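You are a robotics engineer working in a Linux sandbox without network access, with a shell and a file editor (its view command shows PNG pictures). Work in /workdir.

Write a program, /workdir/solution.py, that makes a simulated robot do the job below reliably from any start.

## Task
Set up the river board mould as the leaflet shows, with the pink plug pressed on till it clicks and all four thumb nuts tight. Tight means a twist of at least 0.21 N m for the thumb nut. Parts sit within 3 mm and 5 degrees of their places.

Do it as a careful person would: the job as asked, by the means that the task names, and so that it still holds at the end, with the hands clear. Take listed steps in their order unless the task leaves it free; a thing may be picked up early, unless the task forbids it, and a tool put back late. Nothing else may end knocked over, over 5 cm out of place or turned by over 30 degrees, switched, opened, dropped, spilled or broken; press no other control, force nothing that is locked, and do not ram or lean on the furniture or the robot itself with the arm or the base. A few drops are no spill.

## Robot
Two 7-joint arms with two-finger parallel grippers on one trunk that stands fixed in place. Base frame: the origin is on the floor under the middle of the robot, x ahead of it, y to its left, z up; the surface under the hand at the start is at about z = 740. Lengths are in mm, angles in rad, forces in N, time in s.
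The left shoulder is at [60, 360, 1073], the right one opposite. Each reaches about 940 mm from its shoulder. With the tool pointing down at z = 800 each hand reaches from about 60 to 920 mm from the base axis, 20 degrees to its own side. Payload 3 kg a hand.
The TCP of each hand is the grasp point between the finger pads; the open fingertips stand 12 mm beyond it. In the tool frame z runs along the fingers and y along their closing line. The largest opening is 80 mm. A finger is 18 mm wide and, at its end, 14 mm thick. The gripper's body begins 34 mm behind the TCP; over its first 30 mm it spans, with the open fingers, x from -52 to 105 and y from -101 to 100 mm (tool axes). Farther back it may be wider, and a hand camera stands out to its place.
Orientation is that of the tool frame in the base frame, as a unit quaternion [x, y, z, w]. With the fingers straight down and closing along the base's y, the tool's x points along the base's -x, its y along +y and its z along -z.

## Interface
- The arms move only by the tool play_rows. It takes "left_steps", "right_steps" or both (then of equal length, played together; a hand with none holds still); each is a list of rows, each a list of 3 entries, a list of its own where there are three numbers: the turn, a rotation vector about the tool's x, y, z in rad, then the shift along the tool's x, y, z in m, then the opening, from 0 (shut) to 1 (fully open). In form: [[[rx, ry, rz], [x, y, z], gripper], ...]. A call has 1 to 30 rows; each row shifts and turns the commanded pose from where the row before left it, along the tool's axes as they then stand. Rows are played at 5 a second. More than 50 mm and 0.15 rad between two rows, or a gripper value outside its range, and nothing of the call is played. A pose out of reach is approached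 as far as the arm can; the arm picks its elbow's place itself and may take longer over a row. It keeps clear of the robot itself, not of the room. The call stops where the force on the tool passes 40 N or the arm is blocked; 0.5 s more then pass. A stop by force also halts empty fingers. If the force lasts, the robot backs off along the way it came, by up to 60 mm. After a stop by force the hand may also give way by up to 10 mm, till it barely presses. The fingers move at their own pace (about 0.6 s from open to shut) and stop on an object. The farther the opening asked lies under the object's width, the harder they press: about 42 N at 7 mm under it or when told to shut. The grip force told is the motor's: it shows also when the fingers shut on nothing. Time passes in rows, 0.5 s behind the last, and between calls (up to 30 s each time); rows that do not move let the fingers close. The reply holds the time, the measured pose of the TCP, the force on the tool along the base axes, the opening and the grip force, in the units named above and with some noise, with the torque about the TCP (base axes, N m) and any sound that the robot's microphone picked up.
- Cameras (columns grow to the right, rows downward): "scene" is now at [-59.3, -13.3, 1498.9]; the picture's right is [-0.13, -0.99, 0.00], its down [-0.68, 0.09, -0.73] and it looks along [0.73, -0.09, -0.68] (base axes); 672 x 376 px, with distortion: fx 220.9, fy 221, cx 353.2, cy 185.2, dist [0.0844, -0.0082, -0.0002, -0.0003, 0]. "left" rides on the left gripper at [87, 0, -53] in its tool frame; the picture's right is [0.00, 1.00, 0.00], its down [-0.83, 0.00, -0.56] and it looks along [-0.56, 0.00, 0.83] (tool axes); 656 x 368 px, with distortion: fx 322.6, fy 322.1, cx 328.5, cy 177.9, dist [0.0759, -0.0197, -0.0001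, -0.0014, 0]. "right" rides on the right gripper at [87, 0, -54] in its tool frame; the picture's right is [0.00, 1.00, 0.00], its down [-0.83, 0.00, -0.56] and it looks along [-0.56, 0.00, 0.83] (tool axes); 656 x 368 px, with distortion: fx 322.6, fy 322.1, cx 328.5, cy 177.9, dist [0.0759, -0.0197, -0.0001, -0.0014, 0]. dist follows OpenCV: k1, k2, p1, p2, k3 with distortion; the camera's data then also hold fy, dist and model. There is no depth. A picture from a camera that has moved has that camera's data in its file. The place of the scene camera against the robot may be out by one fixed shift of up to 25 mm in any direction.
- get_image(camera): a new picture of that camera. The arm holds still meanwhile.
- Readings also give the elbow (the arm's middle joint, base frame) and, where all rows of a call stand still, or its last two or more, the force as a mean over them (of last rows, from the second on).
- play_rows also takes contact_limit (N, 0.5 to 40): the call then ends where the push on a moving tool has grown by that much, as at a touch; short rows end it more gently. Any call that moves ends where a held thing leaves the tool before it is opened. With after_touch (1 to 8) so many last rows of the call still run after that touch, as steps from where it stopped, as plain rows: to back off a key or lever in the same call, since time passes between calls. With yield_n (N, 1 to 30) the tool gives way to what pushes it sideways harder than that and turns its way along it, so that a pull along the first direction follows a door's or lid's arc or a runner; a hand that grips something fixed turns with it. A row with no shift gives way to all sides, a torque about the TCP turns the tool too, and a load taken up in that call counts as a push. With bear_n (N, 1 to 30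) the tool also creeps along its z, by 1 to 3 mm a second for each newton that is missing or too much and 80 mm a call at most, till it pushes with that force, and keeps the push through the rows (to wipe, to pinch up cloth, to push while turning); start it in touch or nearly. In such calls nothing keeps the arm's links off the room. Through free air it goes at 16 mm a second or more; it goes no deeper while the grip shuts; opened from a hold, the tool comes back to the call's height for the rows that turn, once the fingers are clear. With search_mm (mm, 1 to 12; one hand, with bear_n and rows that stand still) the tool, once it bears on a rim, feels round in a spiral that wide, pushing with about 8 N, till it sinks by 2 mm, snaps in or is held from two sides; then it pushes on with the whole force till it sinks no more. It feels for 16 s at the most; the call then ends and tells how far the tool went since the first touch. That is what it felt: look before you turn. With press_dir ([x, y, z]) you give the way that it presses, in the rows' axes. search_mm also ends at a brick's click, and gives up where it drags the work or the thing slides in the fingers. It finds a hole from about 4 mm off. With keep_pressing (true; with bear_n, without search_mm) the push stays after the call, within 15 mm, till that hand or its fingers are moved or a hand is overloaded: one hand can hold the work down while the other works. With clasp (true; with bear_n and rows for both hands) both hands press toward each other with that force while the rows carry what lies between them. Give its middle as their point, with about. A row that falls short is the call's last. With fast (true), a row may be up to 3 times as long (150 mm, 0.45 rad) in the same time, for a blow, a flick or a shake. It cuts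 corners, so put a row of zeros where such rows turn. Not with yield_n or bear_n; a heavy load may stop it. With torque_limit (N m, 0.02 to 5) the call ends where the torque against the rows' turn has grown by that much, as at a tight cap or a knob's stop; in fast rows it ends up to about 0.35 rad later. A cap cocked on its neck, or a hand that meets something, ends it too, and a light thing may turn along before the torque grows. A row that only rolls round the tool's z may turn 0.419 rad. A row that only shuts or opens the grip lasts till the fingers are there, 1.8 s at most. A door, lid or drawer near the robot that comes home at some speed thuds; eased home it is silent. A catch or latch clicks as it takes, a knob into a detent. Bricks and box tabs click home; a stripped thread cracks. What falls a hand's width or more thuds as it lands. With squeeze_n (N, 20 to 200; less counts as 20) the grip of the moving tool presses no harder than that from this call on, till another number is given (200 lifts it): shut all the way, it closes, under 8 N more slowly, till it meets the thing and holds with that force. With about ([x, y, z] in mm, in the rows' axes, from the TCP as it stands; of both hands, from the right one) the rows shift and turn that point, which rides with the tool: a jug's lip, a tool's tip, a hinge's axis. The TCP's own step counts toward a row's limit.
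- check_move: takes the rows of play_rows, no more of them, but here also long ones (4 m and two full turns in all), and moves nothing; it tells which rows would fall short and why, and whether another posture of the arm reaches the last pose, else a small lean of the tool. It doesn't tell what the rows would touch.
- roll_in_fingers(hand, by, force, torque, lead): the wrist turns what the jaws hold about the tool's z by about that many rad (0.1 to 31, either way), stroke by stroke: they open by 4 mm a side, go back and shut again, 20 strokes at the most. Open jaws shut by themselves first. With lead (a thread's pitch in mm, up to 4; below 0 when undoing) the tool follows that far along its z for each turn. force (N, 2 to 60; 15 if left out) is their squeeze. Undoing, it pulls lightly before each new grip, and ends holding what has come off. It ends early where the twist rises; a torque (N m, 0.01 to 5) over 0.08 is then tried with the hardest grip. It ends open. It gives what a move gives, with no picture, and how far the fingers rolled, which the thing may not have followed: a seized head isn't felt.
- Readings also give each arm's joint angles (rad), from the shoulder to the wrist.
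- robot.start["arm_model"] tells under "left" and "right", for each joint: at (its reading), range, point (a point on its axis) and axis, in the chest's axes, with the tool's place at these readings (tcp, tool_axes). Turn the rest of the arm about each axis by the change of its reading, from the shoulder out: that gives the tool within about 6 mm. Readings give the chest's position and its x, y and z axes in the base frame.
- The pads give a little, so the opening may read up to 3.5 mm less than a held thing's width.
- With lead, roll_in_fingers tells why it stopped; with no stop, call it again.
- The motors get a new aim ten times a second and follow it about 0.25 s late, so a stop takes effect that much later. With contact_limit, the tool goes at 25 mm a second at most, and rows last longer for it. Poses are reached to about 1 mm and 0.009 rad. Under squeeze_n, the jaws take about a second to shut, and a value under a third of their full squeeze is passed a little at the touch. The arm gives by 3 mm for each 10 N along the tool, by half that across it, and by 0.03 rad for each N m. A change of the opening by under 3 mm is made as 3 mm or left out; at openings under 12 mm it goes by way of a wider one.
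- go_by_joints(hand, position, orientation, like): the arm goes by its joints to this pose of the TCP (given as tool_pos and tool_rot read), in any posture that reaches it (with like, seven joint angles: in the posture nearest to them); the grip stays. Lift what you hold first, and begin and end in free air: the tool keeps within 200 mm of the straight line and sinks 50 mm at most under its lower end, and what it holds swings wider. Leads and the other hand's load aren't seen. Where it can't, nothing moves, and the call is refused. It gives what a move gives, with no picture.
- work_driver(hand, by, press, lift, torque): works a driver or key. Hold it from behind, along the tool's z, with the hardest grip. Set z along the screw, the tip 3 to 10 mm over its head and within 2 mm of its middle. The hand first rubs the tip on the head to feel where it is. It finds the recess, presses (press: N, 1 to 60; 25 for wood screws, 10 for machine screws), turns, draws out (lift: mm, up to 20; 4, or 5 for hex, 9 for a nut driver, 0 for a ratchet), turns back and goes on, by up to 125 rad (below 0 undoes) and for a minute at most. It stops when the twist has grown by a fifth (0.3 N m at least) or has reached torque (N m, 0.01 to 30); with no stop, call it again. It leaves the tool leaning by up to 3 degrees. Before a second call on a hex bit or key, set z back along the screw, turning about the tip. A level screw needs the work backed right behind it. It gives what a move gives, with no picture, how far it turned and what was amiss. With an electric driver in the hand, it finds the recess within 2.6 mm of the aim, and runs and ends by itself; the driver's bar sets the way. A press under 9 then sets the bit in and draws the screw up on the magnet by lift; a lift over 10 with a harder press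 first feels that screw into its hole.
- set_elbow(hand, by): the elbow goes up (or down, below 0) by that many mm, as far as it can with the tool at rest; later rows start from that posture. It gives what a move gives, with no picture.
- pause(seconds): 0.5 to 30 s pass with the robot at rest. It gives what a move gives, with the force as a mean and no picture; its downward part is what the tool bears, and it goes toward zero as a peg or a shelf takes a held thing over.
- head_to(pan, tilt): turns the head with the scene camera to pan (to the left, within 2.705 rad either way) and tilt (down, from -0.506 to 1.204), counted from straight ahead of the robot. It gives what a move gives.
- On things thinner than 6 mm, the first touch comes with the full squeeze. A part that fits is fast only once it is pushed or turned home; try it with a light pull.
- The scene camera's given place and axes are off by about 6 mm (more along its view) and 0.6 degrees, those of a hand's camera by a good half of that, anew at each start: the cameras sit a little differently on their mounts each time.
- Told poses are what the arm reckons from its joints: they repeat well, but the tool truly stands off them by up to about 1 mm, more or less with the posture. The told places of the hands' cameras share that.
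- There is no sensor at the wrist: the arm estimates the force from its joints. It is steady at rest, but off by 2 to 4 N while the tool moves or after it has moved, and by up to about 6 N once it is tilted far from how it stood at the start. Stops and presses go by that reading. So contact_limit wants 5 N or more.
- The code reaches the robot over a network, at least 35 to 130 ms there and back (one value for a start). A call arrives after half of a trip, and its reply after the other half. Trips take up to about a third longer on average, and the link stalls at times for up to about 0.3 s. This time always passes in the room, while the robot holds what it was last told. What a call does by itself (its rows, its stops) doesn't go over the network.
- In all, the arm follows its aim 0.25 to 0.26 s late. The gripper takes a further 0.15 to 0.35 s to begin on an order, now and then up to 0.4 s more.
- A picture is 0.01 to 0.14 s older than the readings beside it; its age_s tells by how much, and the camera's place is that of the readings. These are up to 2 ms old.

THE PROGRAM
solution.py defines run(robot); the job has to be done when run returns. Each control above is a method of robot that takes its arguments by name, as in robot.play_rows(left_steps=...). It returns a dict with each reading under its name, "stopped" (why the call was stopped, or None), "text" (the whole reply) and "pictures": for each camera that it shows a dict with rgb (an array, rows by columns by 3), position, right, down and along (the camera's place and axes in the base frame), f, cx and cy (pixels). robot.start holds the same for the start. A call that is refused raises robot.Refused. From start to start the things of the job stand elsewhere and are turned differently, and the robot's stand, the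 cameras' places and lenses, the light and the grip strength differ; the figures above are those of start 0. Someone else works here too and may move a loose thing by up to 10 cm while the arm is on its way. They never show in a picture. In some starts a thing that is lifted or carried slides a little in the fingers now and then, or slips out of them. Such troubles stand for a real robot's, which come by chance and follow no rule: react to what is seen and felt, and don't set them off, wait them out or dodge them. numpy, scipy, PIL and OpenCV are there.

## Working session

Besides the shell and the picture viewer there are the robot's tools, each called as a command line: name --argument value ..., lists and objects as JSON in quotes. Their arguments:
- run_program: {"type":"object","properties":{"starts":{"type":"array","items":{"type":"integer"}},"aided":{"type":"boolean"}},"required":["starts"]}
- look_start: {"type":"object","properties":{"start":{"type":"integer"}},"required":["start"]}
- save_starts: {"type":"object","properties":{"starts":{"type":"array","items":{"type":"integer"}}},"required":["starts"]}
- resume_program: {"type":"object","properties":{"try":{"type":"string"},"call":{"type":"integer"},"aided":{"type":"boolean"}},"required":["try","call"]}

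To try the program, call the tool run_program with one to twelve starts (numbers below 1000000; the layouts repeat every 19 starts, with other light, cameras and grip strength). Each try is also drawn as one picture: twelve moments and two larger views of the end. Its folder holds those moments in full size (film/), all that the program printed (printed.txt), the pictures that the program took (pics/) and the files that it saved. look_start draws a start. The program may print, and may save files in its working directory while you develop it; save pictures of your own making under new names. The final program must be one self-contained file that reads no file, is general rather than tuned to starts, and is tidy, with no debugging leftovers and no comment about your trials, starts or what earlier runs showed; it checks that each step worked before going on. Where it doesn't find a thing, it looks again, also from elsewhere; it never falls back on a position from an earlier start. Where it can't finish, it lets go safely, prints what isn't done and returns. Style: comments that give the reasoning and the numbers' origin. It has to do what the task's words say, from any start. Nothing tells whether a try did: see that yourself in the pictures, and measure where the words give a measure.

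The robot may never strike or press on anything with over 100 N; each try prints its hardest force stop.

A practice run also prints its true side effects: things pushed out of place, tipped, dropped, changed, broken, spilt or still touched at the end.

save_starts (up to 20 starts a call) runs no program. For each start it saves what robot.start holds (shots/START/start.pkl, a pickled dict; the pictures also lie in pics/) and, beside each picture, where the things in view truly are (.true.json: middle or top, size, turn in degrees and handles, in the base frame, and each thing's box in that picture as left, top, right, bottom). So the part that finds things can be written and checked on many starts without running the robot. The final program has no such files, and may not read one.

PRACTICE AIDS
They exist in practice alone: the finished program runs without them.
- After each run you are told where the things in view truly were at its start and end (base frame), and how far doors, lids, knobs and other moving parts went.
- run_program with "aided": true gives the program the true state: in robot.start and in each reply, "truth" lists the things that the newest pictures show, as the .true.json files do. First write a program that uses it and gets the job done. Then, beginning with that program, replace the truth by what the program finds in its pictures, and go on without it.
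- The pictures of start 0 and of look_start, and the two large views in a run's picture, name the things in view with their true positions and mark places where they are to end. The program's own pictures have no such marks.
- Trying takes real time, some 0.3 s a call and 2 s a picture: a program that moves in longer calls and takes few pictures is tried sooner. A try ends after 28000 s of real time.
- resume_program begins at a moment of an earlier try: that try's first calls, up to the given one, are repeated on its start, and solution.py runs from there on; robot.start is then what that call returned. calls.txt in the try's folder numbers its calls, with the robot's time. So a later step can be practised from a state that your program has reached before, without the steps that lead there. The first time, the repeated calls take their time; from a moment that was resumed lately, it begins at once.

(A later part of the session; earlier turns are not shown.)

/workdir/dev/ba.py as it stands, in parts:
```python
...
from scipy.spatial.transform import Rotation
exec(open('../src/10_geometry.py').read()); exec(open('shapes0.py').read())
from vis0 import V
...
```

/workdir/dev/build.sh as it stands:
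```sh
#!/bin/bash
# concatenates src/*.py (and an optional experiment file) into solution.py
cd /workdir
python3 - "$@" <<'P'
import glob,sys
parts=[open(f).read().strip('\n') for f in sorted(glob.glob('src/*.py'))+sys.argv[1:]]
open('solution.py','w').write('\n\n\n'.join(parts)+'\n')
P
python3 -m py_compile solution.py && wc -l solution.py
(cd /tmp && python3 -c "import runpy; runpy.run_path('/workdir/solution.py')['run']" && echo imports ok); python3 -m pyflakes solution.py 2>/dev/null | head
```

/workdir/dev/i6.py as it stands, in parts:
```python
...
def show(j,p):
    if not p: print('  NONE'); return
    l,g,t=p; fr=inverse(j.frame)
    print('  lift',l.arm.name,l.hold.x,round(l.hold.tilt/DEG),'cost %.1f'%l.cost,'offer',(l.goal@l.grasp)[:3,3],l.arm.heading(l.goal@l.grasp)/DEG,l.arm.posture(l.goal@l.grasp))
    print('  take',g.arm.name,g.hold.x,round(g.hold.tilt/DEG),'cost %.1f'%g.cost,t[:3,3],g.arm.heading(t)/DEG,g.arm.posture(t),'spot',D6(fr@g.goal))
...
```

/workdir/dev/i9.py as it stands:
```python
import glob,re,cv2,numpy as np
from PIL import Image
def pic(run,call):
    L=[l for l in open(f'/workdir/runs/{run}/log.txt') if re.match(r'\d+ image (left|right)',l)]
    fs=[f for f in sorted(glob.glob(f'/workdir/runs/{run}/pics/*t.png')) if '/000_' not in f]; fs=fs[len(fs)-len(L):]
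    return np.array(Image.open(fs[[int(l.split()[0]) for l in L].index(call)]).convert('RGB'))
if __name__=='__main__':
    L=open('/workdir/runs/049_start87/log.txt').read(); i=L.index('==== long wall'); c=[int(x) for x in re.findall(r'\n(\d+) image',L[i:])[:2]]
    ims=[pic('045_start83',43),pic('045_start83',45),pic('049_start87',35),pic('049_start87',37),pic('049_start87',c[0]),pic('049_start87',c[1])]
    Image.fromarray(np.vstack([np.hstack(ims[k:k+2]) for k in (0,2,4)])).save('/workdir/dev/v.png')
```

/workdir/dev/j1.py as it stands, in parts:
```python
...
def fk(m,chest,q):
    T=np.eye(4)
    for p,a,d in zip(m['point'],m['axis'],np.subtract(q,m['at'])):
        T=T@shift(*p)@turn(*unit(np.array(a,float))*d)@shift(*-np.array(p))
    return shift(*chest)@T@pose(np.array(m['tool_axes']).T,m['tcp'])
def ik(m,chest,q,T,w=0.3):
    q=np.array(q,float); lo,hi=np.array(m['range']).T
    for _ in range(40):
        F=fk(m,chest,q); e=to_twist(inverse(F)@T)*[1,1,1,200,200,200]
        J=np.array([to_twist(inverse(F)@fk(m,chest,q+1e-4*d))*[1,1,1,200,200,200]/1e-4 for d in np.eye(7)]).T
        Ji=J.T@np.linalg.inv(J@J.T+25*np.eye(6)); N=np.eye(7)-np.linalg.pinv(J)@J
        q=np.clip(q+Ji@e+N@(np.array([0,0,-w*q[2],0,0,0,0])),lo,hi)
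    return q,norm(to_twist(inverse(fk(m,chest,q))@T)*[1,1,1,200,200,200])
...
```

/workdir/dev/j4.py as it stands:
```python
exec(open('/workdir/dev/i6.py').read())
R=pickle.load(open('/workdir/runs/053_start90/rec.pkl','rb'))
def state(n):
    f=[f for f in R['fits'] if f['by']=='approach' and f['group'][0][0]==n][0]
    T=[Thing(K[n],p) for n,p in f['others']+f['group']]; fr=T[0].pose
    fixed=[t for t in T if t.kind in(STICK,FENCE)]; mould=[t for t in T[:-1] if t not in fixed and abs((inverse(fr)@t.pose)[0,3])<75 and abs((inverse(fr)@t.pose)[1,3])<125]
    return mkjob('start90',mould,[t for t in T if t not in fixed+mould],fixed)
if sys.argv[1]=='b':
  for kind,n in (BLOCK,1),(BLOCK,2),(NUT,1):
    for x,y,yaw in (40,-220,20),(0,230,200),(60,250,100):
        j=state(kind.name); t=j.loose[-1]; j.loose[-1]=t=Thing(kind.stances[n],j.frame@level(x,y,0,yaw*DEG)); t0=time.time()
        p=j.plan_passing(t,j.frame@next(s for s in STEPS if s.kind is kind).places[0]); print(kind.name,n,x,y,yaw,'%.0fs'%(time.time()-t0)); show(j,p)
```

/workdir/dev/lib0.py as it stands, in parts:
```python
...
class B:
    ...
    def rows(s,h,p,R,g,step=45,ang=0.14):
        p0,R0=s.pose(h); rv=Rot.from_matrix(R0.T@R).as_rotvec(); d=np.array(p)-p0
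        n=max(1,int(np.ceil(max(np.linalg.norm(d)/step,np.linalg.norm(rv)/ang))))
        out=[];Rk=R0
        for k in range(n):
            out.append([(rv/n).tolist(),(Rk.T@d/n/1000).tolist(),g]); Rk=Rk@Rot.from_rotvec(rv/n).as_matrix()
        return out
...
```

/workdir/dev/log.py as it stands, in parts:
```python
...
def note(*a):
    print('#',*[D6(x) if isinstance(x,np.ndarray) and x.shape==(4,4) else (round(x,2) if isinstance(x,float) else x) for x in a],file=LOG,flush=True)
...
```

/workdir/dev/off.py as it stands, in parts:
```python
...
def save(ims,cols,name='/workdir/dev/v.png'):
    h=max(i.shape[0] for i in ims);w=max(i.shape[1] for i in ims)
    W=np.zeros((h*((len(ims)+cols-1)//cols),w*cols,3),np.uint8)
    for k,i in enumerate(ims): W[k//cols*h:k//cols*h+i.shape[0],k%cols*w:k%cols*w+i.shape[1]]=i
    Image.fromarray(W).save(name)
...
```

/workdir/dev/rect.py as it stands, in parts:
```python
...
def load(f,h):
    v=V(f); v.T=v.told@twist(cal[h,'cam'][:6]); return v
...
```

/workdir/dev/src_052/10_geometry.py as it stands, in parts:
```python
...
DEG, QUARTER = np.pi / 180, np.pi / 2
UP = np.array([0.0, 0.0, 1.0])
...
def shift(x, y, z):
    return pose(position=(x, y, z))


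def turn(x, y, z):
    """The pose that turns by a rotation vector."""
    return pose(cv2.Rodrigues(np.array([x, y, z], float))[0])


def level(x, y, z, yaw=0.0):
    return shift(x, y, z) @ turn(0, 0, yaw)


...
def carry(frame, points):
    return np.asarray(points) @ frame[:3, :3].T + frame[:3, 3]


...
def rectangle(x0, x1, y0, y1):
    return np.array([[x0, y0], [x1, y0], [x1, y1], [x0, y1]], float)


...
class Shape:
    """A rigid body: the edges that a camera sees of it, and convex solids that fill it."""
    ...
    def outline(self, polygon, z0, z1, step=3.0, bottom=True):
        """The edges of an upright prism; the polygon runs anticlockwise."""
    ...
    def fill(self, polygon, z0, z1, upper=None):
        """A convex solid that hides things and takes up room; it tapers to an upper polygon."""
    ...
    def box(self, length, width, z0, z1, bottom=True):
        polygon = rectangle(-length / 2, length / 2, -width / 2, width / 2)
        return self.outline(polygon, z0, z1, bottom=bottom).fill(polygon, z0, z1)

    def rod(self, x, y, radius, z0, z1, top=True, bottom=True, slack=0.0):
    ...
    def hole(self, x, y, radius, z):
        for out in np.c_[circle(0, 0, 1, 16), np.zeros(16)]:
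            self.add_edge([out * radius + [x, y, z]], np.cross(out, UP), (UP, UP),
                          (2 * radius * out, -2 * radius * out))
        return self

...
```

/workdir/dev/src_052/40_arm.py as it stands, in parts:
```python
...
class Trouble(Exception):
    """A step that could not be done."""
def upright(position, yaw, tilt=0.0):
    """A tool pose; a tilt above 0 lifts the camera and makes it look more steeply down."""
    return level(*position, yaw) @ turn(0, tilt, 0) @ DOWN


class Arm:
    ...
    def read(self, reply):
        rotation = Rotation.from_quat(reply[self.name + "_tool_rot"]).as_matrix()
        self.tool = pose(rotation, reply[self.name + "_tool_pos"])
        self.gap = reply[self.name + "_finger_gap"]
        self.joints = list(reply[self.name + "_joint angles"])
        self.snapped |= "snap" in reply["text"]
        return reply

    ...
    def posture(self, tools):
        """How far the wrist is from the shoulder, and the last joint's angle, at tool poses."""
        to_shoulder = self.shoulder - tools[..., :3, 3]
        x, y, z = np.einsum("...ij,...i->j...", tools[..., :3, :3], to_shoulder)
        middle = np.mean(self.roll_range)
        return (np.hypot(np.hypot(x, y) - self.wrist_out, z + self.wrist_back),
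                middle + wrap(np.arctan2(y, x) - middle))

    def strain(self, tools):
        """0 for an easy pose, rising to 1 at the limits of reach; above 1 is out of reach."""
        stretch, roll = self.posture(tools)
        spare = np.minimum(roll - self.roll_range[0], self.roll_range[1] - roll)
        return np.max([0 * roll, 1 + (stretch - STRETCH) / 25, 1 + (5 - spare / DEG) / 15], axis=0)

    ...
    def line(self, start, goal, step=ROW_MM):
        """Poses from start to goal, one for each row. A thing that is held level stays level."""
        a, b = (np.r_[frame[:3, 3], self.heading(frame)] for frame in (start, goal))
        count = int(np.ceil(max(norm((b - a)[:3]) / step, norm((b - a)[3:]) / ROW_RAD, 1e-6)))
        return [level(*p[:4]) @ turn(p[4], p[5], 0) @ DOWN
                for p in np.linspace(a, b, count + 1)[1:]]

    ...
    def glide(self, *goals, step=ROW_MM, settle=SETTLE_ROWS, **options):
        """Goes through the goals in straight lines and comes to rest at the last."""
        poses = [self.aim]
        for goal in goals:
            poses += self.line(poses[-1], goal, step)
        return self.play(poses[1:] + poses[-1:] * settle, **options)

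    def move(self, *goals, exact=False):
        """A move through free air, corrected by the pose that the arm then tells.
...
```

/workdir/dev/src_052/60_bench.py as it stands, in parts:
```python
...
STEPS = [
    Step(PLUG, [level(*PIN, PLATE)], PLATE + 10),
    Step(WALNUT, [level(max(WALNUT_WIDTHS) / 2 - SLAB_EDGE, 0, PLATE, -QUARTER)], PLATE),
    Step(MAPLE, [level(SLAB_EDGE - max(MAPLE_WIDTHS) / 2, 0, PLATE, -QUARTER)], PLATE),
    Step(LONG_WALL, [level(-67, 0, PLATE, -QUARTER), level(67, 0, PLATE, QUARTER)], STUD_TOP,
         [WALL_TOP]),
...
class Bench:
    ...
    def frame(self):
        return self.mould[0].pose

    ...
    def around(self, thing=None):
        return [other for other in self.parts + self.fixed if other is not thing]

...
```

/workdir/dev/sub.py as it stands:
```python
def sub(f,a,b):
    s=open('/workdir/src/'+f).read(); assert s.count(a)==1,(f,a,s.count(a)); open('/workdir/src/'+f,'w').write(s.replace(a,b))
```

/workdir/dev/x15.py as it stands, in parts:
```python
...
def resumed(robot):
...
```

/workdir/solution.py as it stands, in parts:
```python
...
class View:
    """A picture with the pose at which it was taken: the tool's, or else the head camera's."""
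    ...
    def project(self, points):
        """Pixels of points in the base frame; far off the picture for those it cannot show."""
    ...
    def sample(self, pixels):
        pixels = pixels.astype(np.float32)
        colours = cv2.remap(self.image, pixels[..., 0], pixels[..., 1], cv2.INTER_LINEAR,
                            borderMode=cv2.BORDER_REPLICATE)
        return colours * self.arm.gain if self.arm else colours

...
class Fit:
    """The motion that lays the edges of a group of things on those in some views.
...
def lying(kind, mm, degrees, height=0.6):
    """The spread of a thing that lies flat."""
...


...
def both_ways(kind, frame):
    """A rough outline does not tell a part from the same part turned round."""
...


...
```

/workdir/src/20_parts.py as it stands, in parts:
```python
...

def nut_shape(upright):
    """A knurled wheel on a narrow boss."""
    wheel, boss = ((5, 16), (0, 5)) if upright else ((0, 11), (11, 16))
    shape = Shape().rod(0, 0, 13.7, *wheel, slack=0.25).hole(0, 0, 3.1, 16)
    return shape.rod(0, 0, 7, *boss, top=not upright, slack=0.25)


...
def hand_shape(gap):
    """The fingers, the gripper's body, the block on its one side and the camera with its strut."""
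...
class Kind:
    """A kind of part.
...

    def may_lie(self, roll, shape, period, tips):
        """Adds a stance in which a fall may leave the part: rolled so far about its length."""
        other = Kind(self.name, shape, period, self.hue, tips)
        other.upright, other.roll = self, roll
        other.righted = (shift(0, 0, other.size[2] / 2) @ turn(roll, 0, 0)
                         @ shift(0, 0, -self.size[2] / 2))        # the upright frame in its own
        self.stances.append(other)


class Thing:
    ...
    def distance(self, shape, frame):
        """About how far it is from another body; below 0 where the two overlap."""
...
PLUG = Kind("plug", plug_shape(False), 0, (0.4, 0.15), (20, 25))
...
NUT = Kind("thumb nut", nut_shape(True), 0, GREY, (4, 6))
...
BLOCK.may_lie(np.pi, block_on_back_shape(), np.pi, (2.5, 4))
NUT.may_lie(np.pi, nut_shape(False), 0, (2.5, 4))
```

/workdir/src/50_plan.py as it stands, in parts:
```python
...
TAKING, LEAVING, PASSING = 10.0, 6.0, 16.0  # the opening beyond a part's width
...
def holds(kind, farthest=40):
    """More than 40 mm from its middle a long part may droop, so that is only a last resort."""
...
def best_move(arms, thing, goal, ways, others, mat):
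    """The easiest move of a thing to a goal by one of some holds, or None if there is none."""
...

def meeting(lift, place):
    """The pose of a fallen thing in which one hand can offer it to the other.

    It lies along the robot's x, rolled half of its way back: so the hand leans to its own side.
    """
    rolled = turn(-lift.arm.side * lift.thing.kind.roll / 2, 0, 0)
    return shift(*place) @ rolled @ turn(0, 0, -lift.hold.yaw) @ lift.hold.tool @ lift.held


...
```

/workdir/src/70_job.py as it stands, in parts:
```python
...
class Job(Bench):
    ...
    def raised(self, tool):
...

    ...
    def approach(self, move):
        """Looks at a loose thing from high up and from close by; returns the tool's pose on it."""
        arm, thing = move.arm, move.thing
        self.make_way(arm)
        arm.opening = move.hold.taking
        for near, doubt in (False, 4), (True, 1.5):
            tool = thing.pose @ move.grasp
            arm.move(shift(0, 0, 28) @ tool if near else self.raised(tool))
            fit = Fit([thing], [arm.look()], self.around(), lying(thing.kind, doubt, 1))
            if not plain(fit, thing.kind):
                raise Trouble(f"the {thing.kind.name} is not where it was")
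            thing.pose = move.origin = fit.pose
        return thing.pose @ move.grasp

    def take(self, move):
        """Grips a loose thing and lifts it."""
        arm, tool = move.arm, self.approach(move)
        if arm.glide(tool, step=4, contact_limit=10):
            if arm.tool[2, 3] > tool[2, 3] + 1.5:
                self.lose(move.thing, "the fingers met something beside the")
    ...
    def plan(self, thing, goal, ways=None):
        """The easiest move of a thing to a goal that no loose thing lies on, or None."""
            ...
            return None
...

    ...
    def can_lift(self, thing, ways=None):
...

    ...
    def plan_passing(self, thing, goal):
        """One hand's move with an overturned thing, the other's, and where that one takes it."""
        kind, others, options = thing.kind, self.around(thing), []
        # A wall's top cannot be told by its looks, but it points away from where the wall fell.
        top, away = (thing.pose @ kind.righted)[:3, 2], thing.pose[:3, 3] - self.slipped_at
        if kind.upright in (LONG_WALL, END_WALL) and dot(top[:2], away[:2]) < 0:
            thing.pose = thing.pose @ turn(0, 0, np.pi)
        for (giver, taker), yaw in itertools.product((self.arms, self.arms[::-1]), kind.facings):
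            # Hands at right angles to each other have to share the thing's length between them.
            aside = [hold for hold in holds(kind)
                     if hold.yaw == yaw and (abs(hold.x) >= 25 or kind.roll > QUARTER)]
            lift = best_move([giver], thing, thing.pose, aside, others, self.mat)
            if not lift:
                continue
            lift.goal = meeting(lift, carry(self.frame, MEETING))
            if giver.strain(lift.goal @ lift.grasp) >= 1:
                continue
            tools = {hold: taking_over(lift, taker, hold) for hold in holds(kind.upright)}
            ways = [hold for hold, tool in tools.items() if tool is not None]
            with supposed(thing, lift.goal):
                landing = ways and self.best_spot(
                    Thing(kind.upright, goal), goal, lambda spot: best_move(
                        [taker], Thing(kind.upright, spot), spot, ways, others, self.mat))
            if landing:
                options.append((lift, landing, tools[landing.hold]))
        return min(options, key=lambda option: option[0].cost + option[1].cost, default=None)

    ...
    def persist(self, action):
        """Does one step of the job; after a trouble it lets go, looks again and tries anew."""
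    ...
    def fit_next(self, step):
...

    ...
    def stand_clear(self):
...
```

```bash
cd /workdir; cp -r src dev/src_055; python3 - <<'P'
import sys; sys.path.insert(0,'dev')
from sub import sub
s=open('src/10_geometry.py').read().rstrip('\n')+'''


class Lying(Shape):
    """A round body on its side, with its upper end toward -x. It takes up the room of a box."""

    def __init__(self, standing):
        super().__init__()
        half, radius = standing.skin[:, 2].max() / 2, standing.skin[:, 0].max()
        self.standing, self.frame = standing, shift(half, 0, radius) @ turn(0, -QUARTER, 0)
        polygon = rectangle(-half, half, -radius, radius)
        self.outline(polygon, 0, radius).fill(polygon, 0, 2 * radius)

    def seen_from(self, eye):
        samples = self.standing.seen_from(carry(inverse(self.frame), eye))
        samples[:, :6] = samples[:, :6] @ self.frame[:3, :3].T
        samples[:, 0] += self.frame[:3, 3]
        return samples

    def hides(self, eye, points, margin):
        into = inverse(self.frame)
        return self.standing.hides(carry(into, eye), carry(into, points), margin)
'''
open('src/10_geometry.py','w').write(s)
sub('20_parts.py','''def nut_shape(upright):''','''def toppled_plug_shape():
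    """Its foot, with the hole for the pin, faces -x."""
    return Lying(Shape().rod(0, 0, 9, 0, 39.6, slack=0.2).hole(0, 0, 4, 39.6))


def nut_shape(upright):''')
sub('20_parts.py','''    def may_lie(self, roll, shape, period, tips):
        """Adds a stance in which a fall may leave the part: rolled so far about its length."""
        other = Kind(self.name, shape, period, self.hue, tips)
        other.upright, other.roll = self, roll
        other.righted = (shift(0, 0, other.size[2] / 2) @ turn(roll, 0, 0)
''','''    def may_lie(self, roll, shape, period, tips, yaw=0.0):
        """Adds a stance in which a fall may leave the part: rolled about its x, then turned."""
        other = Kind(self.name, shape, period, self.hue, tips)
        other.upright, other.roll, other.yaw = self, roll, yaw
        other.righted = (level(0, 0, other.size[2] / 2, yaw) @ turn(roll, 0, 0)
''')
sub('20_parts.py','''NUT.may_lie(np.pi, nut_shape(False), 0, (2.5, 4))''','''NUT.may_lie(np.pi, nut_shape(False), 0, (2.5, 4))
PLUG.may_lie(QUARTER, toppled_plug_shape(), 2 * np.pi, (2.5, 4), QUARTER)''')
s=open('src/50_plan.py').read(); s=s[:s.index('def meeting(')]+'''def offering(kind, yaw):
    """The holds on a fallen part that leave room for the other hand.

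    Hands at right angles to each other share its length; of the plug, this one takes the foot.
    """
    return [hold for hold in holds(kind) if hold.yaw == yaw and (
        hold.x == -10 if kind.upright is PLUG else abs(hold.x) >= 25 or kind.roll > QUARTER)]


def meeting(lift, place):
    """The pose of a fallen thing in which one hand can offer it to the other.

    It is rolled half of its way back, about the robot's x: so the hand leans to its own side.
    """
    kind, side = lift.thing.kind, lift.arm.side
    return (shift(*place) @ turn(-side * kind.roll / 2, 0, 0)
            @ turn(0, 0, -side * kind.yaw - lift.hold.yaw) @ lift.hold.tool @ lift.held)


def taking_over(lift, taker, hold):
    """The tool's pose in which the other hand can hold an offered thing the right way up, or None.

    It too leans to its own side, with its last joint well off its ends. Open or shut, the hands
    keep 10 mm apart, at a small part 3 mm; there the hand also turns away from the other's wrist.
    """
    def apart(tool, extra):
        giving, taking = (hand_shape(round(way.width + extra)) for way in (lift.hold, hold))
        return Thing(Kind("hand", giving, np.pi), offer).distance(taking, tool)

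    def off_the_wrist(tool):
        return norm(carry(inverse(offer) @ tool, hand_shape(0).skin) + 110 * UP, axis=1).min()

    kind, offer = lift.thing.kind, lift.goal @ lift.grasp
    tools = [lift.goal @ kind.righted @ spin @ hold.tool for spin in kind.upright.turns]
    return max((tool for tool in tools if tool[1, 2] * taker.side < 0
                and abs(taker.posture(tool)[1]) < 100 * DEG and taker.strain(tool) < 0.5
                and min(apart(tool, 0), apart(tool, PASSING)) > (10 if kind.upright.period else 3)),
               key=off_the_wrist, default=None)
'''
open('src/50_plan.py','w').write(s)
sub('70_job.py','''            # Hands at right angles to each other have to share the thing's length between them.
            aside = [hold for hold in holds(kind)
                     if hold.yaw == yaw and (abs(hold.x) >= 25 or kind.roll > QUARTER)]
            lift = best_move([giver], thing, thing.pose, aside, others, self.mat)
''','''            lift = best_move([giver], thing, thing.pose, offering(kind, yaw), others, self.mat)
''')
P
dev/build.sh; cat >> dev/j4.py <<'P'
def paths(j,p):
    l,g,T=p; of=l.goal@l.grasp
    print('  path stretch/strain',[(round(a.posture(np.array(a.line(a.home,x)))[0].max()),round(a.strain(np.array(a.line(a.home,x))).max(),1)) for a,x in((l.arm,of),(l.arm,of@shift(0,0,-120)),(g.arm,T@shift(0,0,-120)),(g.arm,T))],'x of giver',of[:3,0],'taker',T[:3,0])
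    st=j.robot.start
    for a,x in (l.arm,of),(g.arm,T):
        m=st['arm_model'][a.name]; q=m['at']
        for y in a.line(fk(m,st['chest position'],q),a.home,50)+a.line(a.home,x,50): q,e=ik(m,st['chest position'],q,y)
        print('   ',a.name,q.round(2),round(e,1))
if sys.argv[1]=='p':
  exec(open('/workdir/dev/j1.py').read().split('\n',1)[1].split('if len(sys')[0])
  for kind,n,P in (PLUG,1,[(130,-70,20),(130,-40,180),(120,-60,100),(125,-60,-90)]),(NUT,1,[(40,-220,20),(0,230,200)]):
    for x,y,yaw in P:
        j=state(kind.name); t=j.loose[-1]; j.loose[-1]=t=Thing(kind.stances[n],j.frame@level(x,y,0,yaw*DEG)); t0=time.time()
        p=j.plan_passing(t,j.frame@next(s for s in STEPS if s.kind is kind).places[0]); print(kind.name,n,x,y,yaw,'%.0fs'%(time.time()-t0)); show(j,p)
        if p: paths(j,p)
        else: print('  can lift',bool(j.can_lift(t)))
P
python3 dev/j4.py p
```

```text
2086 solution.py
imports ok
plug 1 130 -70 20 2s
  lift right -10 -5 cost 0.6 offer [690.58  32.21 954.32] [ 90.   0. -50.] (np.float64(587.8107612005384), np.float64(1.320614244229982))
  take left 0 -25 cost 3.3 [688.91  54.76 969.16] [ 10.49 -46.19 -19.52] (np.float64(498.83896696339144), np.float64(0.30839132224489774)) spot [100. 140.   0.  -0.  -0.   0.]
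  path stretch/strain [(588, np.float64(0.0)), (565, np.float64(0.0)), (432, np.float64(0.0)), (499, np.float64(0.0))] x of giver [-0.   -0.64 -0.77] taker [-0.91 -0.3  -0.3 ]
    right [ 0.43  0.62  0.    1.62  1.15  0.86 -1.92] 0.0
    left [ 0.45  0.41  0.    1.92  1.55  0.4  -0.74] 0.0
plug 1 130 -40 180 0s
  NONE
  can lift False
plug 1 120 -60 100 0s
  NONE
  can lift False
plug 1 125 -60 -90 0s
  NONE
  can lift False
thumb nut 1 40 -220 20 2s
  lift right 0 0 cost 0.0 offer [690.56  35.69 951.42] [ 0. 90. -0.] (np.float64(585.326201476442), np.float64(0.1903160750839321))
  take left 0 0 cost 0.0 [690.56  50.19 951.42] [90. -0. 90.] (np.float64(563.5949377824854), np.float64(1.3804802517109636)) spot [ 40. 260.   0.   0.   0.  -0.]
  path stretch/strain [(585, np.float64(0.0)), (558, np.float64(0.0)), (566, np.float64(0.0)), (564, np.float64(0.0))] x of giver [-1.  0. -0.] taker [-0.  0.  1.]
    right [ 0.32  0.77  0.    1.62  1.81  1.36 -0.84] 0.0
    left [0.18 0.72 0.   1.71 1.71 1.46 0.7 ] 0.0
thumb nut 1 0 230 200 6s
  lift left 0 0 cost 0.0 offer [690.56  64.69 951.42] [  0. -90.   0.] (np.float64(561.1260644648581), np.float64(-0.1903160750839321))
  take right 0 0 cost 0.0 [690.56  50.19 951.42] [-90.  -0.  90.] (np.float64(590.1558219509632), np.float64(-1.3804802517109644)) spot [  40. -220.    0.    0.    0.    0.]
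  path stretch/strain [(561, np.float64(-0.0)), (555, np.float64(-0.0)), (560, np.float64(-0.0)), (590, np.float64(-0.0))] x of giver [-1. -0. -0.] taker [ 0. -0.  1.]
    left [ 0.15  0.71  0.    1.72  1.69  1.47 -0.87] 0.0
    right [0.34 0.79 0.   1.59 1.82 1.34 0.73] 0.0
```

```bash
cd /workdir; cat > dev/x18.py <<'P'
# drops the plug on purpose, then lets the program stand it up again
class Up(Exception): pass
def _fp(s,m,st,p): raise Up()
def _run(robot):
    job,stop=resumed(robot); job.persist(lambda:None); Job.fit_part=_fp
    for x,y,z,dx,dy in eval(stop):
        try:
            plug=next(t for t in job.loose if t.kind is PLUG); m=job.plan(plug,job.frame@STEPS[0].places[0]); job.take(m); a=m.arm
            a.move(shift(*carry(job.frame,[x,y,z])-a.aim[:3,3])@a.aim); a.load=None; a.opening=60
            try: a.glide(shift(dx,dy,0)@a.aim,step=10)
            except Trouble: pass
            a.move(job.raised(a.aim)); r=robot.pause(seconds=5); r=robot.get_image(camera='scene')
            note('DROPPED',x,y,z,[(carry(inverse(job.frame),t['centre']).round(),t['yaw'],t['tilt']) for t in r.get('truth',[]) if 'plug' in t['name']])
            job.doubtful=True; job.persist(lambda: job.fit_next(STEPS[0]))
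        except Up: note('UP',[inverse(job.frame)@t.pose for t in job.loose if t.kind is PLUG][0])
        except Trouble as e: note('FAILED',e); break
    job.stand_clear()
P
echo "053_start90 29 [(130,-70,100,0,0),(90,-75,135,-60,0),(10,-85,135,-40,0),(130,-70,135,-60,0)]" > dev/which.txt; dev/build.sh dev/log.py dev/x3.py dev/x15.py dev/x18.py
```

```text
2223 solution.py
imports ok
```

resume_program --try "053_start90" --call 28 --aided true

```text
start 90: the program ran to its end; ended at 785 s after 304 calls; force stops 0; side effects: none; picture: runs/056_start90/film.png
truly, at the start (base frame, mm): mould base middle [712.0, -151.0, 792.0], turned -92.0 degrees; long wall middle [765.0, 33.0, 770.0], turned 178.0 degrees; end wall middle [840.0, 159.0, 770.0], turned -92.0 degrees; walnut slab middle [743.0, 97.0, 762.0], turned -2.0 degrees; press block middle [690.0, 165.0, 760.0], turned -92.0 degrees; clamp bar middle [817.0, 215.0, 765.0], turned -92.0 degrees; long wall middle [750.0, -338.0, 770.0], turned -2.0 degrees; end wall middle [814.0, -470.0, 770.0], turned -92.0 degrees; maple slab middle [722.0, -401.0, 762.0], turned 178.0 degrees; press block middle [664.0, -464.0, 760.0], turned -92.0 degrees; clamp bar middle [787.0, -524.0, 765.0], turned -92.0 degrees; thick washer middle [785.0, 275.0, 761.0], turned -92.0 degrees; thick washer middle [850.0, 272.0, 761.0], turned -92.0 degrees; thick washer middle [750.0, -581.0, 761.0], turned -92.0 degrees; thick washer middle [815.0, -583.0, 761.0], turned -92.0 degrees; thumb nut middle [690.0, 223.0, 760.0], turned -2.0 degrees
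truly, at the end (base frame, mm): mould base middle [712.0, -151.0, 792.0], turned -92.0 degrees; long wall middle [765.0, 33.0, 770.0], turned 178.0 degrees; end wall middle [840.0, 159.0, 770.0], turned -92.0 degrees; walnut slab middle [743.0, 97.0, 762.0], turned -2.0 degrees; press block middle [690.0, 165.0, 760.0], turned -92.0 degrees; clamp bar middle [817.0, 215.0, 765.0], turned -92.0 degrees; long wall middle [750.0, -338.0, 770.0], turned -2.0 degrees; end wall middle [814.0, -470.0, 770.0], turned -92.0 degrees; maple slab middle [722.0, -401.0, 762.0], turned 178.0 degrees; press block middle [664.0, -464.0, 760.0], turned -92.0 degrees; clamp bar middle [787.0, -524.0, 765.0], turned -92.0 degrees; thick washer middle [750.0, -581.0, 761.0], turned -92.0 degrees; thick washer middle [815.0, -583.0, 761.0], turned -92.0 degrees; thumb nut middle [690.0, 223.0, 760.0], turned -2.0 degrees; thumb nut middle [715.0, 281.0, 760.0], turned -2.0 degrees; thumb nut middle [659.0, -521.0, 760.0], turned -2.0 degrees
```

```bash
cd /workdir; grep "^# " runs/056_start90/log.txt | sed 's/^#    .*\(plug[^ ]*\).*/   \1/' | cut -c1-200
```

```text
# stock 16s [ 712.29 -151.28  751.42   -0.      0.     -2.36] {} [-3.42  1.31  4.83  0.08  0.41  0.02] [ 0.39  3.28  6.   -0.14  0.05 -0.15]
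   plug[130,-70,0,0]
# held [ 0.27 -0.01 -0.81  0.   -0.3  -0.  ] sup 1.00 1.00
# DROPPED 130 -70 100 []
# stock 20s [ 712.16 -151.32  751.42   -0.      0.     -2.32] {} [-3.42  1.31  4.83  0.08  0.41  0.02] [ 0.39  3.28  6.   -0.14  0.05 -0.15]
   plug[130,-71,0,0]
# UP [130.43 -70.84   0.32   0.    -0.     0.  ]
# held [ 0.61 -0.01  0.23  0.01  0.25  0.  ] sup 1.00 0.77
# DROPPED 90 -75 135 [(array([104., -85.,  10.]), 88.0, 90)]
# stock 21s [ 712.01 -151.32  751.42   -0.      0.     -2.33] {} [-3.42  1.31  4.83  0.08  0.41  0.02] [ 0.39  3.28  6.   -0.14  0.05 -0.15]
   plug[104,-85,0,177]
# ==== PASS plug 90.0 [104.43 -84.92   0.43   0.    -0.   177.2 ] right -10 5.0 0 -20.0 [100. 140.   0.   0.   0.  15.]
# held [-0.57  0.37  0.71 -0.04  0.07  0.09] sup 0.39 0.43
# held [-0.63  0.54  0.65 -0.07  0.07  0.12] sup 0.40 0.41
# stock 19s [ 712.4  -151.04  751.42   -0.      0.     -2.27] {} [-3.42  1.31  4.83  0.08  0.41  0.02] [ 0.39  3.28  6.   -0.14  0.05 -0.15]
   plug[98,141,1,0]
# UP [ 98.25 140.55   1.49   0.    -0.    -0.  ]
# held [ 1.42 -0.01  1.26  0.01  0.    0.  ] sup 0.82 0.90
# DROPPED 10 -85 135 []
# stock 159s [ 712.51 -151.14  751.42    0.      0.     -2.28] {} [-3.42  1.31  4.83  0.08  0.41  0.02] [ 0.39  3.28  6.   -0.14  0.05 -0.15]
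   plug[-26,-62,21,-46]
# ==== PASS plug 90.0 [-26.18 -62.41  20.53   0.    -0.   -46.09] right -10 5.0 0 -20.0 [100. 140.   0.   0.   0.  15.]
# held [-0.5   0.06  0.73 -0.01 -0.32  0.15] sup 0.33 0.87
# held [-0.57  0.05  0.65 -0.   -0.32  0.14] sup 0.96 1.00
# stock 22s [ 712.1  -151.61  751.42   -0.      0.     -2.31] {} [-3.42  1.31  4.83  0.08  0.41  0.02] [ 0.39  3.28  6.   -0.14  0.05 -0.15]
   plug[101,139,0,0]
# UP [100.57 138.6   -0.01  -0.     0.    -0.  ]
# held [-0.06 -0.04 -0.18  0.02  0.15  0.  ] sup 1.00 1.00
# DROPPED 130 -70 135 []
# stock 64s [ 712.62 -151.06  751.42    0.      0.     -2.32] {} [-3.42  1.31  4.83  0.08  0.41  0.02] [ 0.39  3.28  6.   -0.14  0.05 -0.15]
   plug[123,-70,0,0]
# UP [123.12 -70.17  -0.09   0.    -0.01  -0.  ]
# END 474.34
```

```bash
cd /workdir; python3 - <<'P'
import sys,re; sys.path.insert(0,'dev')
from i9 import *
L=open('runs/056_start90/log.txt').read(); rows=[]
for m in re.finditer('==== PASS',L):
    c=[int(x) for x in re.findall(r'\n(\d+) image',L[m.start():])[:4]]
    u=L.index('# UP',m.start()); d=[int(x) for x in re.findall(r'\n(\d+) image',L[u:])[:2]]
    rows.append(np.hstack([pic('056_start90',k)[100:,190:470] for k in (c[1],c[2],c[3],d[1])]))
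    print(L[m.start():u].count('\n'),re.findall(r'fit \d+ approach plug 1 (sup [\d.]+)',L[m.start():u]))
Image.fromarray(np.vstack(rows)).save('dev/v.png')
P
grep -A22 "==== PASS" runs/056_start90/log.txt | grep play | head -12 | cut -c1-170
```

```text
50 ['sup 0.81', 'sup 0.71']
57 ['sup 0.96', 'sup 0.96']
75 play {right: 26} t 260.6 [ 823.  -241.5  887.2] F [ 0.  -0.2  0.4] J [0.1 0.9 0.1]  gap 28.5 0.1  
77 play {right: 5} t 262.2 [ 823.7 -241.4  795.4] F [0.  0.5 1.3] J [0.1 1.  0.1]  gap 28.5 0.0  
79 play {right: 9, contact_limit: 10} t 264.6 [ 823.2 -240.1  767.1] F [0.2 0.4 3.1] J [0.1 1.1 0.1]  gap 28.5 0.2  
80 play {right: 3} t 266.0 [ 823.2 -240.1  767.3] F [0.1 0.1 2.3] J [0.1 1.1 0.1]  gap 15.4 34.1  
81 play {right: 11} t 268.8 [ 822.8 -241.3  886.8] F [2.3 1.6 1.3] J [0.1 0.9 0.1]  gap 15.4 34.6  
83 play {right: 30} t 275.4 [ 508.4 -317.7 1012. ] F [ 0.6  0.3 -0.4] J [ 0.3 -0.3 -0.2]  gap 15.4 34.3  
84 play {right: 18} t 279.6 [690.5  32.6 956. ] F [ 0.9 -2.1  0.7] J [0.5 0.6 0. ]  gap 15.4 33.9  
86 play {left: 20} t 284.2 [690.6  89.  984.7] F [ 1.3 -0.9 -1. ] J [ 0.3  0.5 -0.1]  gap 33.6 0.1  
87 play {left: 11, contact_limit: 10} t 286.9 [690.   57.1 970.1] F [ 1.2  0.7 -0.8] J [ 0.3  0.6 -0.1]  gap 33.6 0.1  
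88 play {left: 3} t 288.3 [689.8  57.1 970.1] F [ 0.2  1.2 -0.1] J [ 0.3  0.6 -0.1]  gap 14.4 34.1  
187 play {left: 13} t 530.0 [ 439.5  449.6 1033.4] F [ 0.7 -0.6 -1. ] J [ 0.3 -0.5 -0.6]  gap 80.0 0.1  
189 play {right: 12} t 534.0 [ 678.  -204.9  887.3] F [-0.3 -0.8  2.4] J [0.1 0.5 0.1]  gap 28.2 0.0  
```

View /workdir/dev/v.png

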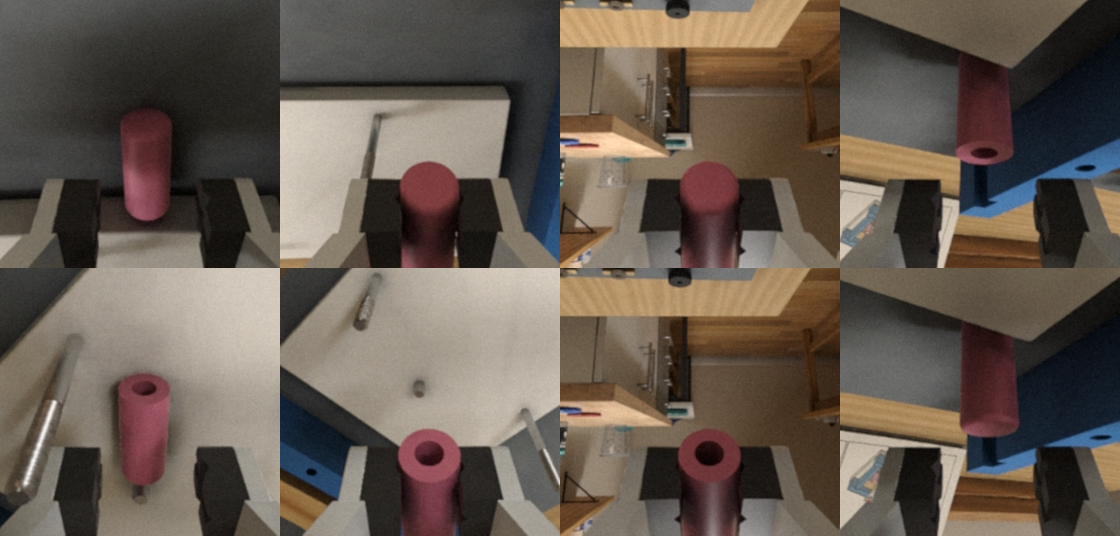

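```bash
cd /workdir; dev/build.sh; cat dev/h15.py | head -30; cat > dev/j5.py <<'P'
__name__='x'; exec(open('/workdir/solution.py').read())
import pickle,sys; sys.path.insert(0,'/workdir/dev')
from i9 import pic
d='056_start90'; R=pickle.load(open(f'/workdir/runs/{d}/rec.pkl','rb')); V={v['id']:v for v in R['views']}; T=PLUG.stances[1]
class A: pass
for f in R['fits']:
    p=f['group'][0][1]
    if f['by']=='approach' and f['group'][0][0]=='plug' and f['views'][0][0] in(76,78,190,192):
        i,m,n=f['views'][0]; a=A(); a.tool=V[i]['tool']; a.gap=V[i]['gap']; a.mount=m; a.gain=np.ones(3,np.float32)
        v=View(a,dict(V[i]['meta'],rgb=pic(d,i))); fits=[Fit([w],[v],[],lying(T,1.5,1)) for w in both_ways(T,p)]
        P=fits[0].pose; s=lambda L:v.sample(v.project(carry(P,[L])))[0,:,0].round()
        print(i,[round(x.support,2) for x in fits],'hole',s([(-19.8,0,z) for z in(6,7.5,9,10.5,12)]),'ring',s([(-19.8,y,9) for y in(-6.5,6.5)]))
P
python3 dev/j5.py
```

```text
2086 solution.py
imports ok
# states after each survey_again of a run: yields (tag, views, mould, loose, fixed)
__name__='x'; exec(open('/workdir/dev/f1.py').read()); import re
K={k.name:k for k in [BASE,STICK,FENCE,*NEEDED]}
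def surveys(d):
    run='%d_%s'%(int(d[:3]),d.split('start')[1]); L=open('/workdir/runs/%s/log.txt'%d).read().split('\n')
    if not any(l.startswith('# TROUBLE') for l in L): return
    s,R,arms,V=scene(run); idx={r['id']:i for i,r in enumerate(R['views'])}; ids=None
    g=next((l for l in L if l.startswith('# gains')),None)
    if g:
        for n,x in zip(('right','left'),re.findall(r'\[(.*?)\]',g)): arms[n].gain=np.array(x.split(),np.float32)
    for i,l in enumerate(L):
        if l.startswith('# TROUBLE'): ids=[]
        elif ids is not None and re.match(r'\d+ image (left|right)',l): ids.append(int(l.split()[0]))
        elif l.startswith('# stock') and ids:
            m=next((m for m in (re.match(r'  fit (\d+) approach',x) for x in L[i:]) if m),None)
            if not m: return
            f=R['fits'][int(m[1])]; T=[Thing(K[n],p) for n,p in f['others']+f['group']]; base=T[0]
            fixed=[t for t in T if t.kind in(STICK,FENCE)]; mould=[t for t in T if t not in fixed and abs((inverse(base.pose)@t.pose)[0,3])<75 and abs((inverse(base.pose)@t.pose)[1,3])<125]
            yield '%s@%d'%(run,ids[0]),[V[idx[k]]() for k in ids],mould,[t for t in T if t not in fixed+mould],fixed; ids=None
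if len(sys.argv)>1 and sys.argv[1]=='sup':
    out=collections.defaultdict(list)
    for d in sorted(glob.glob('/workdir/runs/03[45]*')+glob.glob('/workdir/runs/041*')+glob.glob('/workdir/runs/031*')):
        for tag,views,mould,loose,fixed in surveys(d.split('/')[-1]):
            for t in loose:
                if t.kind in SMALL:
                    f=Fit([t],views[:6],mould+loose+fixed,lying(t.kind,1.5,1)); out[t.kind.name,'67' in tag.split('@')[0]].append((round(f.support,2),tag,np.rint((inverse(mould[0].pose)@t.pose)[:3,3]).astype(int).tolist()))
    for k,v in out.items():
        v.sort(); print(k,len(v),np.percentile([x[0] for x in v],[0,5,10,25,50]).round(2),v[:14 if k==('washer',True) else 5])
76 [np.float64(0.82), np.float64(0.99)] hole [70. 74. 79. 83. 89.] ring [83. 87.]
78 [np.float64(0.7), np.float64(0.94)] hole [67. 71. 73. 77. 75.] ring [71. 71.]
190 [np.float64(0.96), np.float64(0.96)] hole [94. 91. 87. 86. 94.] ring [122. 129.]
192 [np.float64(0.96), np.float64(0.96)] hole [86. 81. 78. 64. 45.] ring [119. 125.]
```

```bash
cd /workdir; python3 - <<'P'
import sys; sys.path.insert(0,'dev')
from sub import sub
sub('20_parts.py','''        self.stances.append(other)
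''','''        self.stances.append(other)
        return other
''')
sub('20_parts.py','PLUG.may_lie(QUARTER, toppled','TOPPLED_PLUG = PLUG.may_lie(QUARTER, toppled')
sub('50_plan.py','hold.x == -10 if kind.upright is PLUG else','hold.x == -10 if kind is TOPPLED_PLUG else')
sub('70_job.py','''            thing.pose = move.origin = fit.pose
''','''            thing.pose = move.origin = fit.pose
        if thing.kind is TOPPLED_PLUG:      # its ends differ only in the hole, which may be hidden
            turned = Fit(both_ways(thing.kind, thing.pose)[1:], [arm.view], self.around(thing),
                         lying(thing.kind, 1, 1))
            if turned.support > fit.support + 0.1:      # the hole has a fifth of the edges
                thing.pose = turned.pose
                raise Trouble("the plug lies the other way round")
''')
s=open('dev/x18.py').read()
s=s.replace("    job.stand_clear()\n","    Job.fit_part=_FP; job.persist(lambda: job.fit_next(STEPS[0])); note('FITTED'); job.stand_clear()\n").replace("class Up","_FP=Job.fit_part\nclass Up")
open('dev/x18.py','w').write(s)
P
echo "053_start90 29 [(130,-70,100,0,0),(90,-75,135,-60,0)]" > dev/which.txt; dev/build.sh dev/log.py dev/x3.py dev/x15.py dev/x18.py; grep -n -A3 "==== press" runs/053_start90/log.txt | head -4 | cut -c1-150
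```

```text
2231 solution.py
imports ok
330:# ==== press block [ -35. -316.] -> [  0.  -55.5] right [25.  0. 16.] [-2.32  0.   -0.  ] 418.17
331-197 play {left: 19} t 400.4 [ 436.8  449.7 1030.8] F [ 2.  -1.4 -0.3] J [-0.2 -0.4 -0. ]  gap 17.3 0.0  
332-198 play {left: 3} t 401.6 [ 439.8  449.5 1033.5] F [ 1.5  0.3 -1.3] J [-0.2 -0.4 -0. ]  gap 17.3 0.1  
333-199 play {right: 10} t 404.1 [ 689.5 -466.2  885.3] F [ 0.5 -1.4 -0.1] J [ 0.1  0.5 -0.2]  gap 34.2 0.1  
```

resume_program --try "053_start90" --call 28 --aided true

```text
start 90: the program ran to its end; ended at 402 s after 143 calls; force stops 0; side effects: none; picture: runs/057_start90/film.png
truly, at the start (base frame, mm): mould base middle [712.0, -151.0, 792.0], turned -92.0 degrees; long wall middle [765.0, 33.0, 770.0], turned 178.0 degrees; end wall middle [840.0, 159.0, 770.0], turned -92.0 degrees; walnut slab middle [743.0, 97.0, 762.0], turned -2.0 degrees; press block middle [690.0, 165.0, 760.0], turned -92.0 degrees; clamp bar middle [817.0, 215.0, 765.0], turned -92.0 degrees; long wall middle [750.0, -338.0, 770.0], turned -2.0 degrees; end wall middle [814.0, -470.0, 770.0], turned -92.0 degrees; maple slab middle [722.0, -401.0, 762.0], turned 178.0 degrees; press block middle [664.0, -464.0, 760.0], turned -92.0 degrees; clamp bar middle [787.0, -524.0, 765.0], turned -92.0 degrees; thick washer middle [785.0, 275.0, 761.0], turned -92.0 degrees; thick washer middle [850.0, 272.0, 761.0], turned -92.0 degrees; thick washer middle [750.0, -581.0, 761.0], turned -92.0 degrees; thick washer middle [815.0, -583.0, 761.0], turned -92.0 degrees; thumb nut middle [690.0, 223.0, 760.0], turned -2.0 degrees
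truly, at the end (base frame, mm): mould base middle [712.0, -151.0, 792.0], turned -92.0 degrees; long wall middle [765.0, 33.0, 770.0], turned 178.0 degrees; end wall middle [840.0, 159.0, 770.0], turned -92.0 degrees; walnut slab middle [743.0, 97.0, 762.0], turned -2.0 degrees; press block middle [690.0, 165.0, 760.0], turned -92.0 degrees; clamp bar middle [817.0, 215.0, 765.0], turned -92.0 degrees; long wall middle [750.0, -338.0, 770.0], turned -2.0 degrees; end wall middle [814.0, -470.0, 770.0], turned -92.0 degrees; maple slab middle [722.0, -401.0, 762.0], turned 178.0 degrees; press block middle [664.0, -464.0, 760.0], turned -92.0 degrees; clamp bar middle [787.0, -524.0, 765.0], turned -92.0 degrees; thick washer middle [785.0, 275.0, 761.0], turned -92.0 degrees; thick washer middle [850.0, 272.0, 761.0], turned -92.0 degrees; thick washer middle [750.0, -581.0, 761.0], turned -92.0 degrees; thumb nut middle [690.0, 223.0, 760.0], turned -2.0 degrees; thumb nut middle [715.0, 281.0, 760.0], turned -2.0 degrees
```

```bash
cd /workdir; grep "^# \|heard" runs/057_start90/log.txt | sed 's/^#    .*\(plug[^ ]*\).*/   \1/; s/ F \[.*heard/ heard/' | cut -c1-160
```

```text
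# stock 15s [ 712.31 -151.16  751.42   -0.      0.     -2.33] {} [-3.42  1.31  4.83  0.08  0.41  0.02] [ 0.39  3.28  6.   -0.14  0.05 -0.15]
   plug[130,-71,0,0]
# held [-0.17  0.01 -0.69 -0.01 -0.09  0.  ] sup 1.00 1.00
# DROPPED 130 -70 100 []
# stock 20s [ 712.28 -151.3   751.42    0.      0.     -2.26] {} [-3.42  1.31  4.83  0.08  0.41  0.02] [ 0.39  3.28  6.   -0.14  0.05 -0.15]
   plug[130,-71,0,0]
# UP [130.19 -70.62  -0.12  -0.    -0.     0.  ]
# held [-0.09 -0.03  0.63  0.01  0.07  0.  ] sup 0.96 1.00
# DROPPED 90 -75 135 [(array([ 78., -74.,  41.]), -1.0, 0)]
# stock 161s [ 712.09 -151.63  751.42    0.     -0.     -2.39] {} [-3.42  1.31  4.83  0.08  0.41  0.02] [ 0.39  3.28  6.   -0.14  0.05 -0.15]
   plug[78,-75,21,0]
# UP [ 78.32 -74.79  20.55  -0.     0.    -0.  ]
# ==== plug [ 78. -75.] -> [  0. -90.] right [ 0.  0. 32.] [12.61 -0.   -0.  ] 223.34
# held [ 1.63 -0.01  0.45  0.    0.1   0.  ] sup 1.00 0.83
# held [ 1.58 -0.04  0.41  0.02  0.09  0.  ] sup 1.00 0.90
# held [ 1.59 -0.02  0.42  0.01  0.09  0.  ] sup 1.00 1.00
# lowered True rise 10.0 [ 0.06 -0.07  1.65  0.1  -0.01 -0.15]
139 play {right: 14, contact_limit: 28} t 394.1 [ 710.8 -241.2  804.1] heard: snap
# pressed [ 0.36 -0.17  0.25  0.15 -0.47 -0.15]
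# FITTED
# END 258.58
```

```bash
cd /workdir; grep -B2 "DROPPED 90" runs/056_start90/log.txt | cut -c1-100; echo "053_start90 29 plug" > dev/which.txt; dev/build.sh dev/log.py dev/x3.py dev/x15.py; sed -n 333,337p runs/053_start90/log.txt | cut -c1-100
```

```text
57 paus {seconds: 5} t 212.0 [ 738.8 -230.7  886.6] F [-0.1 -0.5  0.1] J [-0.1  0.6  0.3]  gap 60.2 
58 image scene
# DROPPED 90 -75 135 [(array([104., -85.,  10.]), 88.0, 90)]
2211 solution.py
imports ok
199 play {right: 10} t 404.1 [ 689.5 -466.2  885.3] F [ 0.5 -1.4 -0.1] J [ 0.1  0.5 -0.2]  gap 34.2 
200 image right
  fit 82 approach press block 1 sup 1.00 [-0.41 -0.35  0.48  0.   -0.    0.04] 0.0s
201 play {right: 5} t 405.8 [ 689.6 -467.2  795.4] F [-0.4 -1.2  0. ] J [ 0.   0.7 -0.2]  gap 34.2 0
202 image right
```

resume_program --try "056_start90" --call 86

```text
start 90: the program ran to its end; ended at 450 s after 108 calls; force stops 0; side effects: none; picture: runs/058_start90/film.png
truly, at the start (base frame, mm): mould base middle [712.0, -151.0, 792.0], turned -92.0 degrees; long wall middle [765.0, 33.0, 770.0], turned 178.0 degrees; end wall middle [840.0, 159.0, 770.0], turned -92.0 degrees; walnut slab middle [743.0, 97.0, 762.0], turned -2.0 degrees; press block middle [690.0, 165.0, 760.0], turned -92.0 degrees; clamp bar middle [817.0, 215.0, 765.0], turned -92.0 degrees; long wall middle [750.0, -338.0, 770.0], turned -2.0 degrees; end wall middle [814.0, -470.0, 770.0], turned -92.0 degrees; maple slab middle [722.0, -401.0, 762.0], turned 178.0 degrees; press block middle [664.0, -464.0, 760.0], turned -92.0 degrees; clamp bar middle [787.0, -524.0, 765.0], turned -92.0 degrees; thick washer middle [785.0, 275.0, 761.0], turned -92.0 degrees; thick washer middle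 [850.0, 272.0, 761.0], turned -92.0 degrees; thick washer middle [750.0, -581.0, 761.0], turned -92.0 degrees; thick washer middle [815.0, -583.0, 761.0], turned -92.0 degrees; thumb nut middle [690.0, 223.0, 760.0], turned -2.0 degrees
truly, at the end (base frame, mm): mould base middle [712.0, -151.0, 792.0], turned -92.0 degrees; long wall middle [765.0, 33.0, 770.0], turned 178.0 degrees; end wall middle [840.0, 159.0, 770.0], turned -92.0 degrees; walnut slab middle [743.0, 97.0, 762.0], turned -2.0 degrees; press block middle [690.0, 165.0, 760.0], turned -92.0 degrees; clamp bar middle [817.0, 215.0, 765.0], turned -92.0 degrees; long wall middle [750.0, -338.0, 770.0], turned -2.0 degrees; end wall middle [814.0, -470.0, 770.0], turned -92.0 degrees; maple slab middle [722.0, -401.0, 762.0], turned 178.0 degrees; press block middle [664.0, -464.0, 760.0], turned -92.0 degrees; clamp bar middle [787.0, -524.0, 765.0], turned -92.0 degrees; thick washer middle [785.0, 275.0, 761.0], turned -92.0 degrees; thick washer middle [850.0, 272.0, 761.0], turned -92.0 degrees; thick washer middle [750.0, -581.0, 761.0], turned -92.0 degrees; thumb nut middle [690.0, 223.0, 760.0], turned -2.0 degrees; thumb nut middle [715.0, 281.0, 760.0], turned -2.0 degrees
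Trying again: the plug lies the other way round.
Not done: 1 x walnut slab not put in; 1 x maple slab not put in; 2 x long wall not put in; 2 x end wall not put in; 2 x press block not put in; 2 x clamp bar not put in; 4 x washer not put in; 4 x thumb nut not put in.
```

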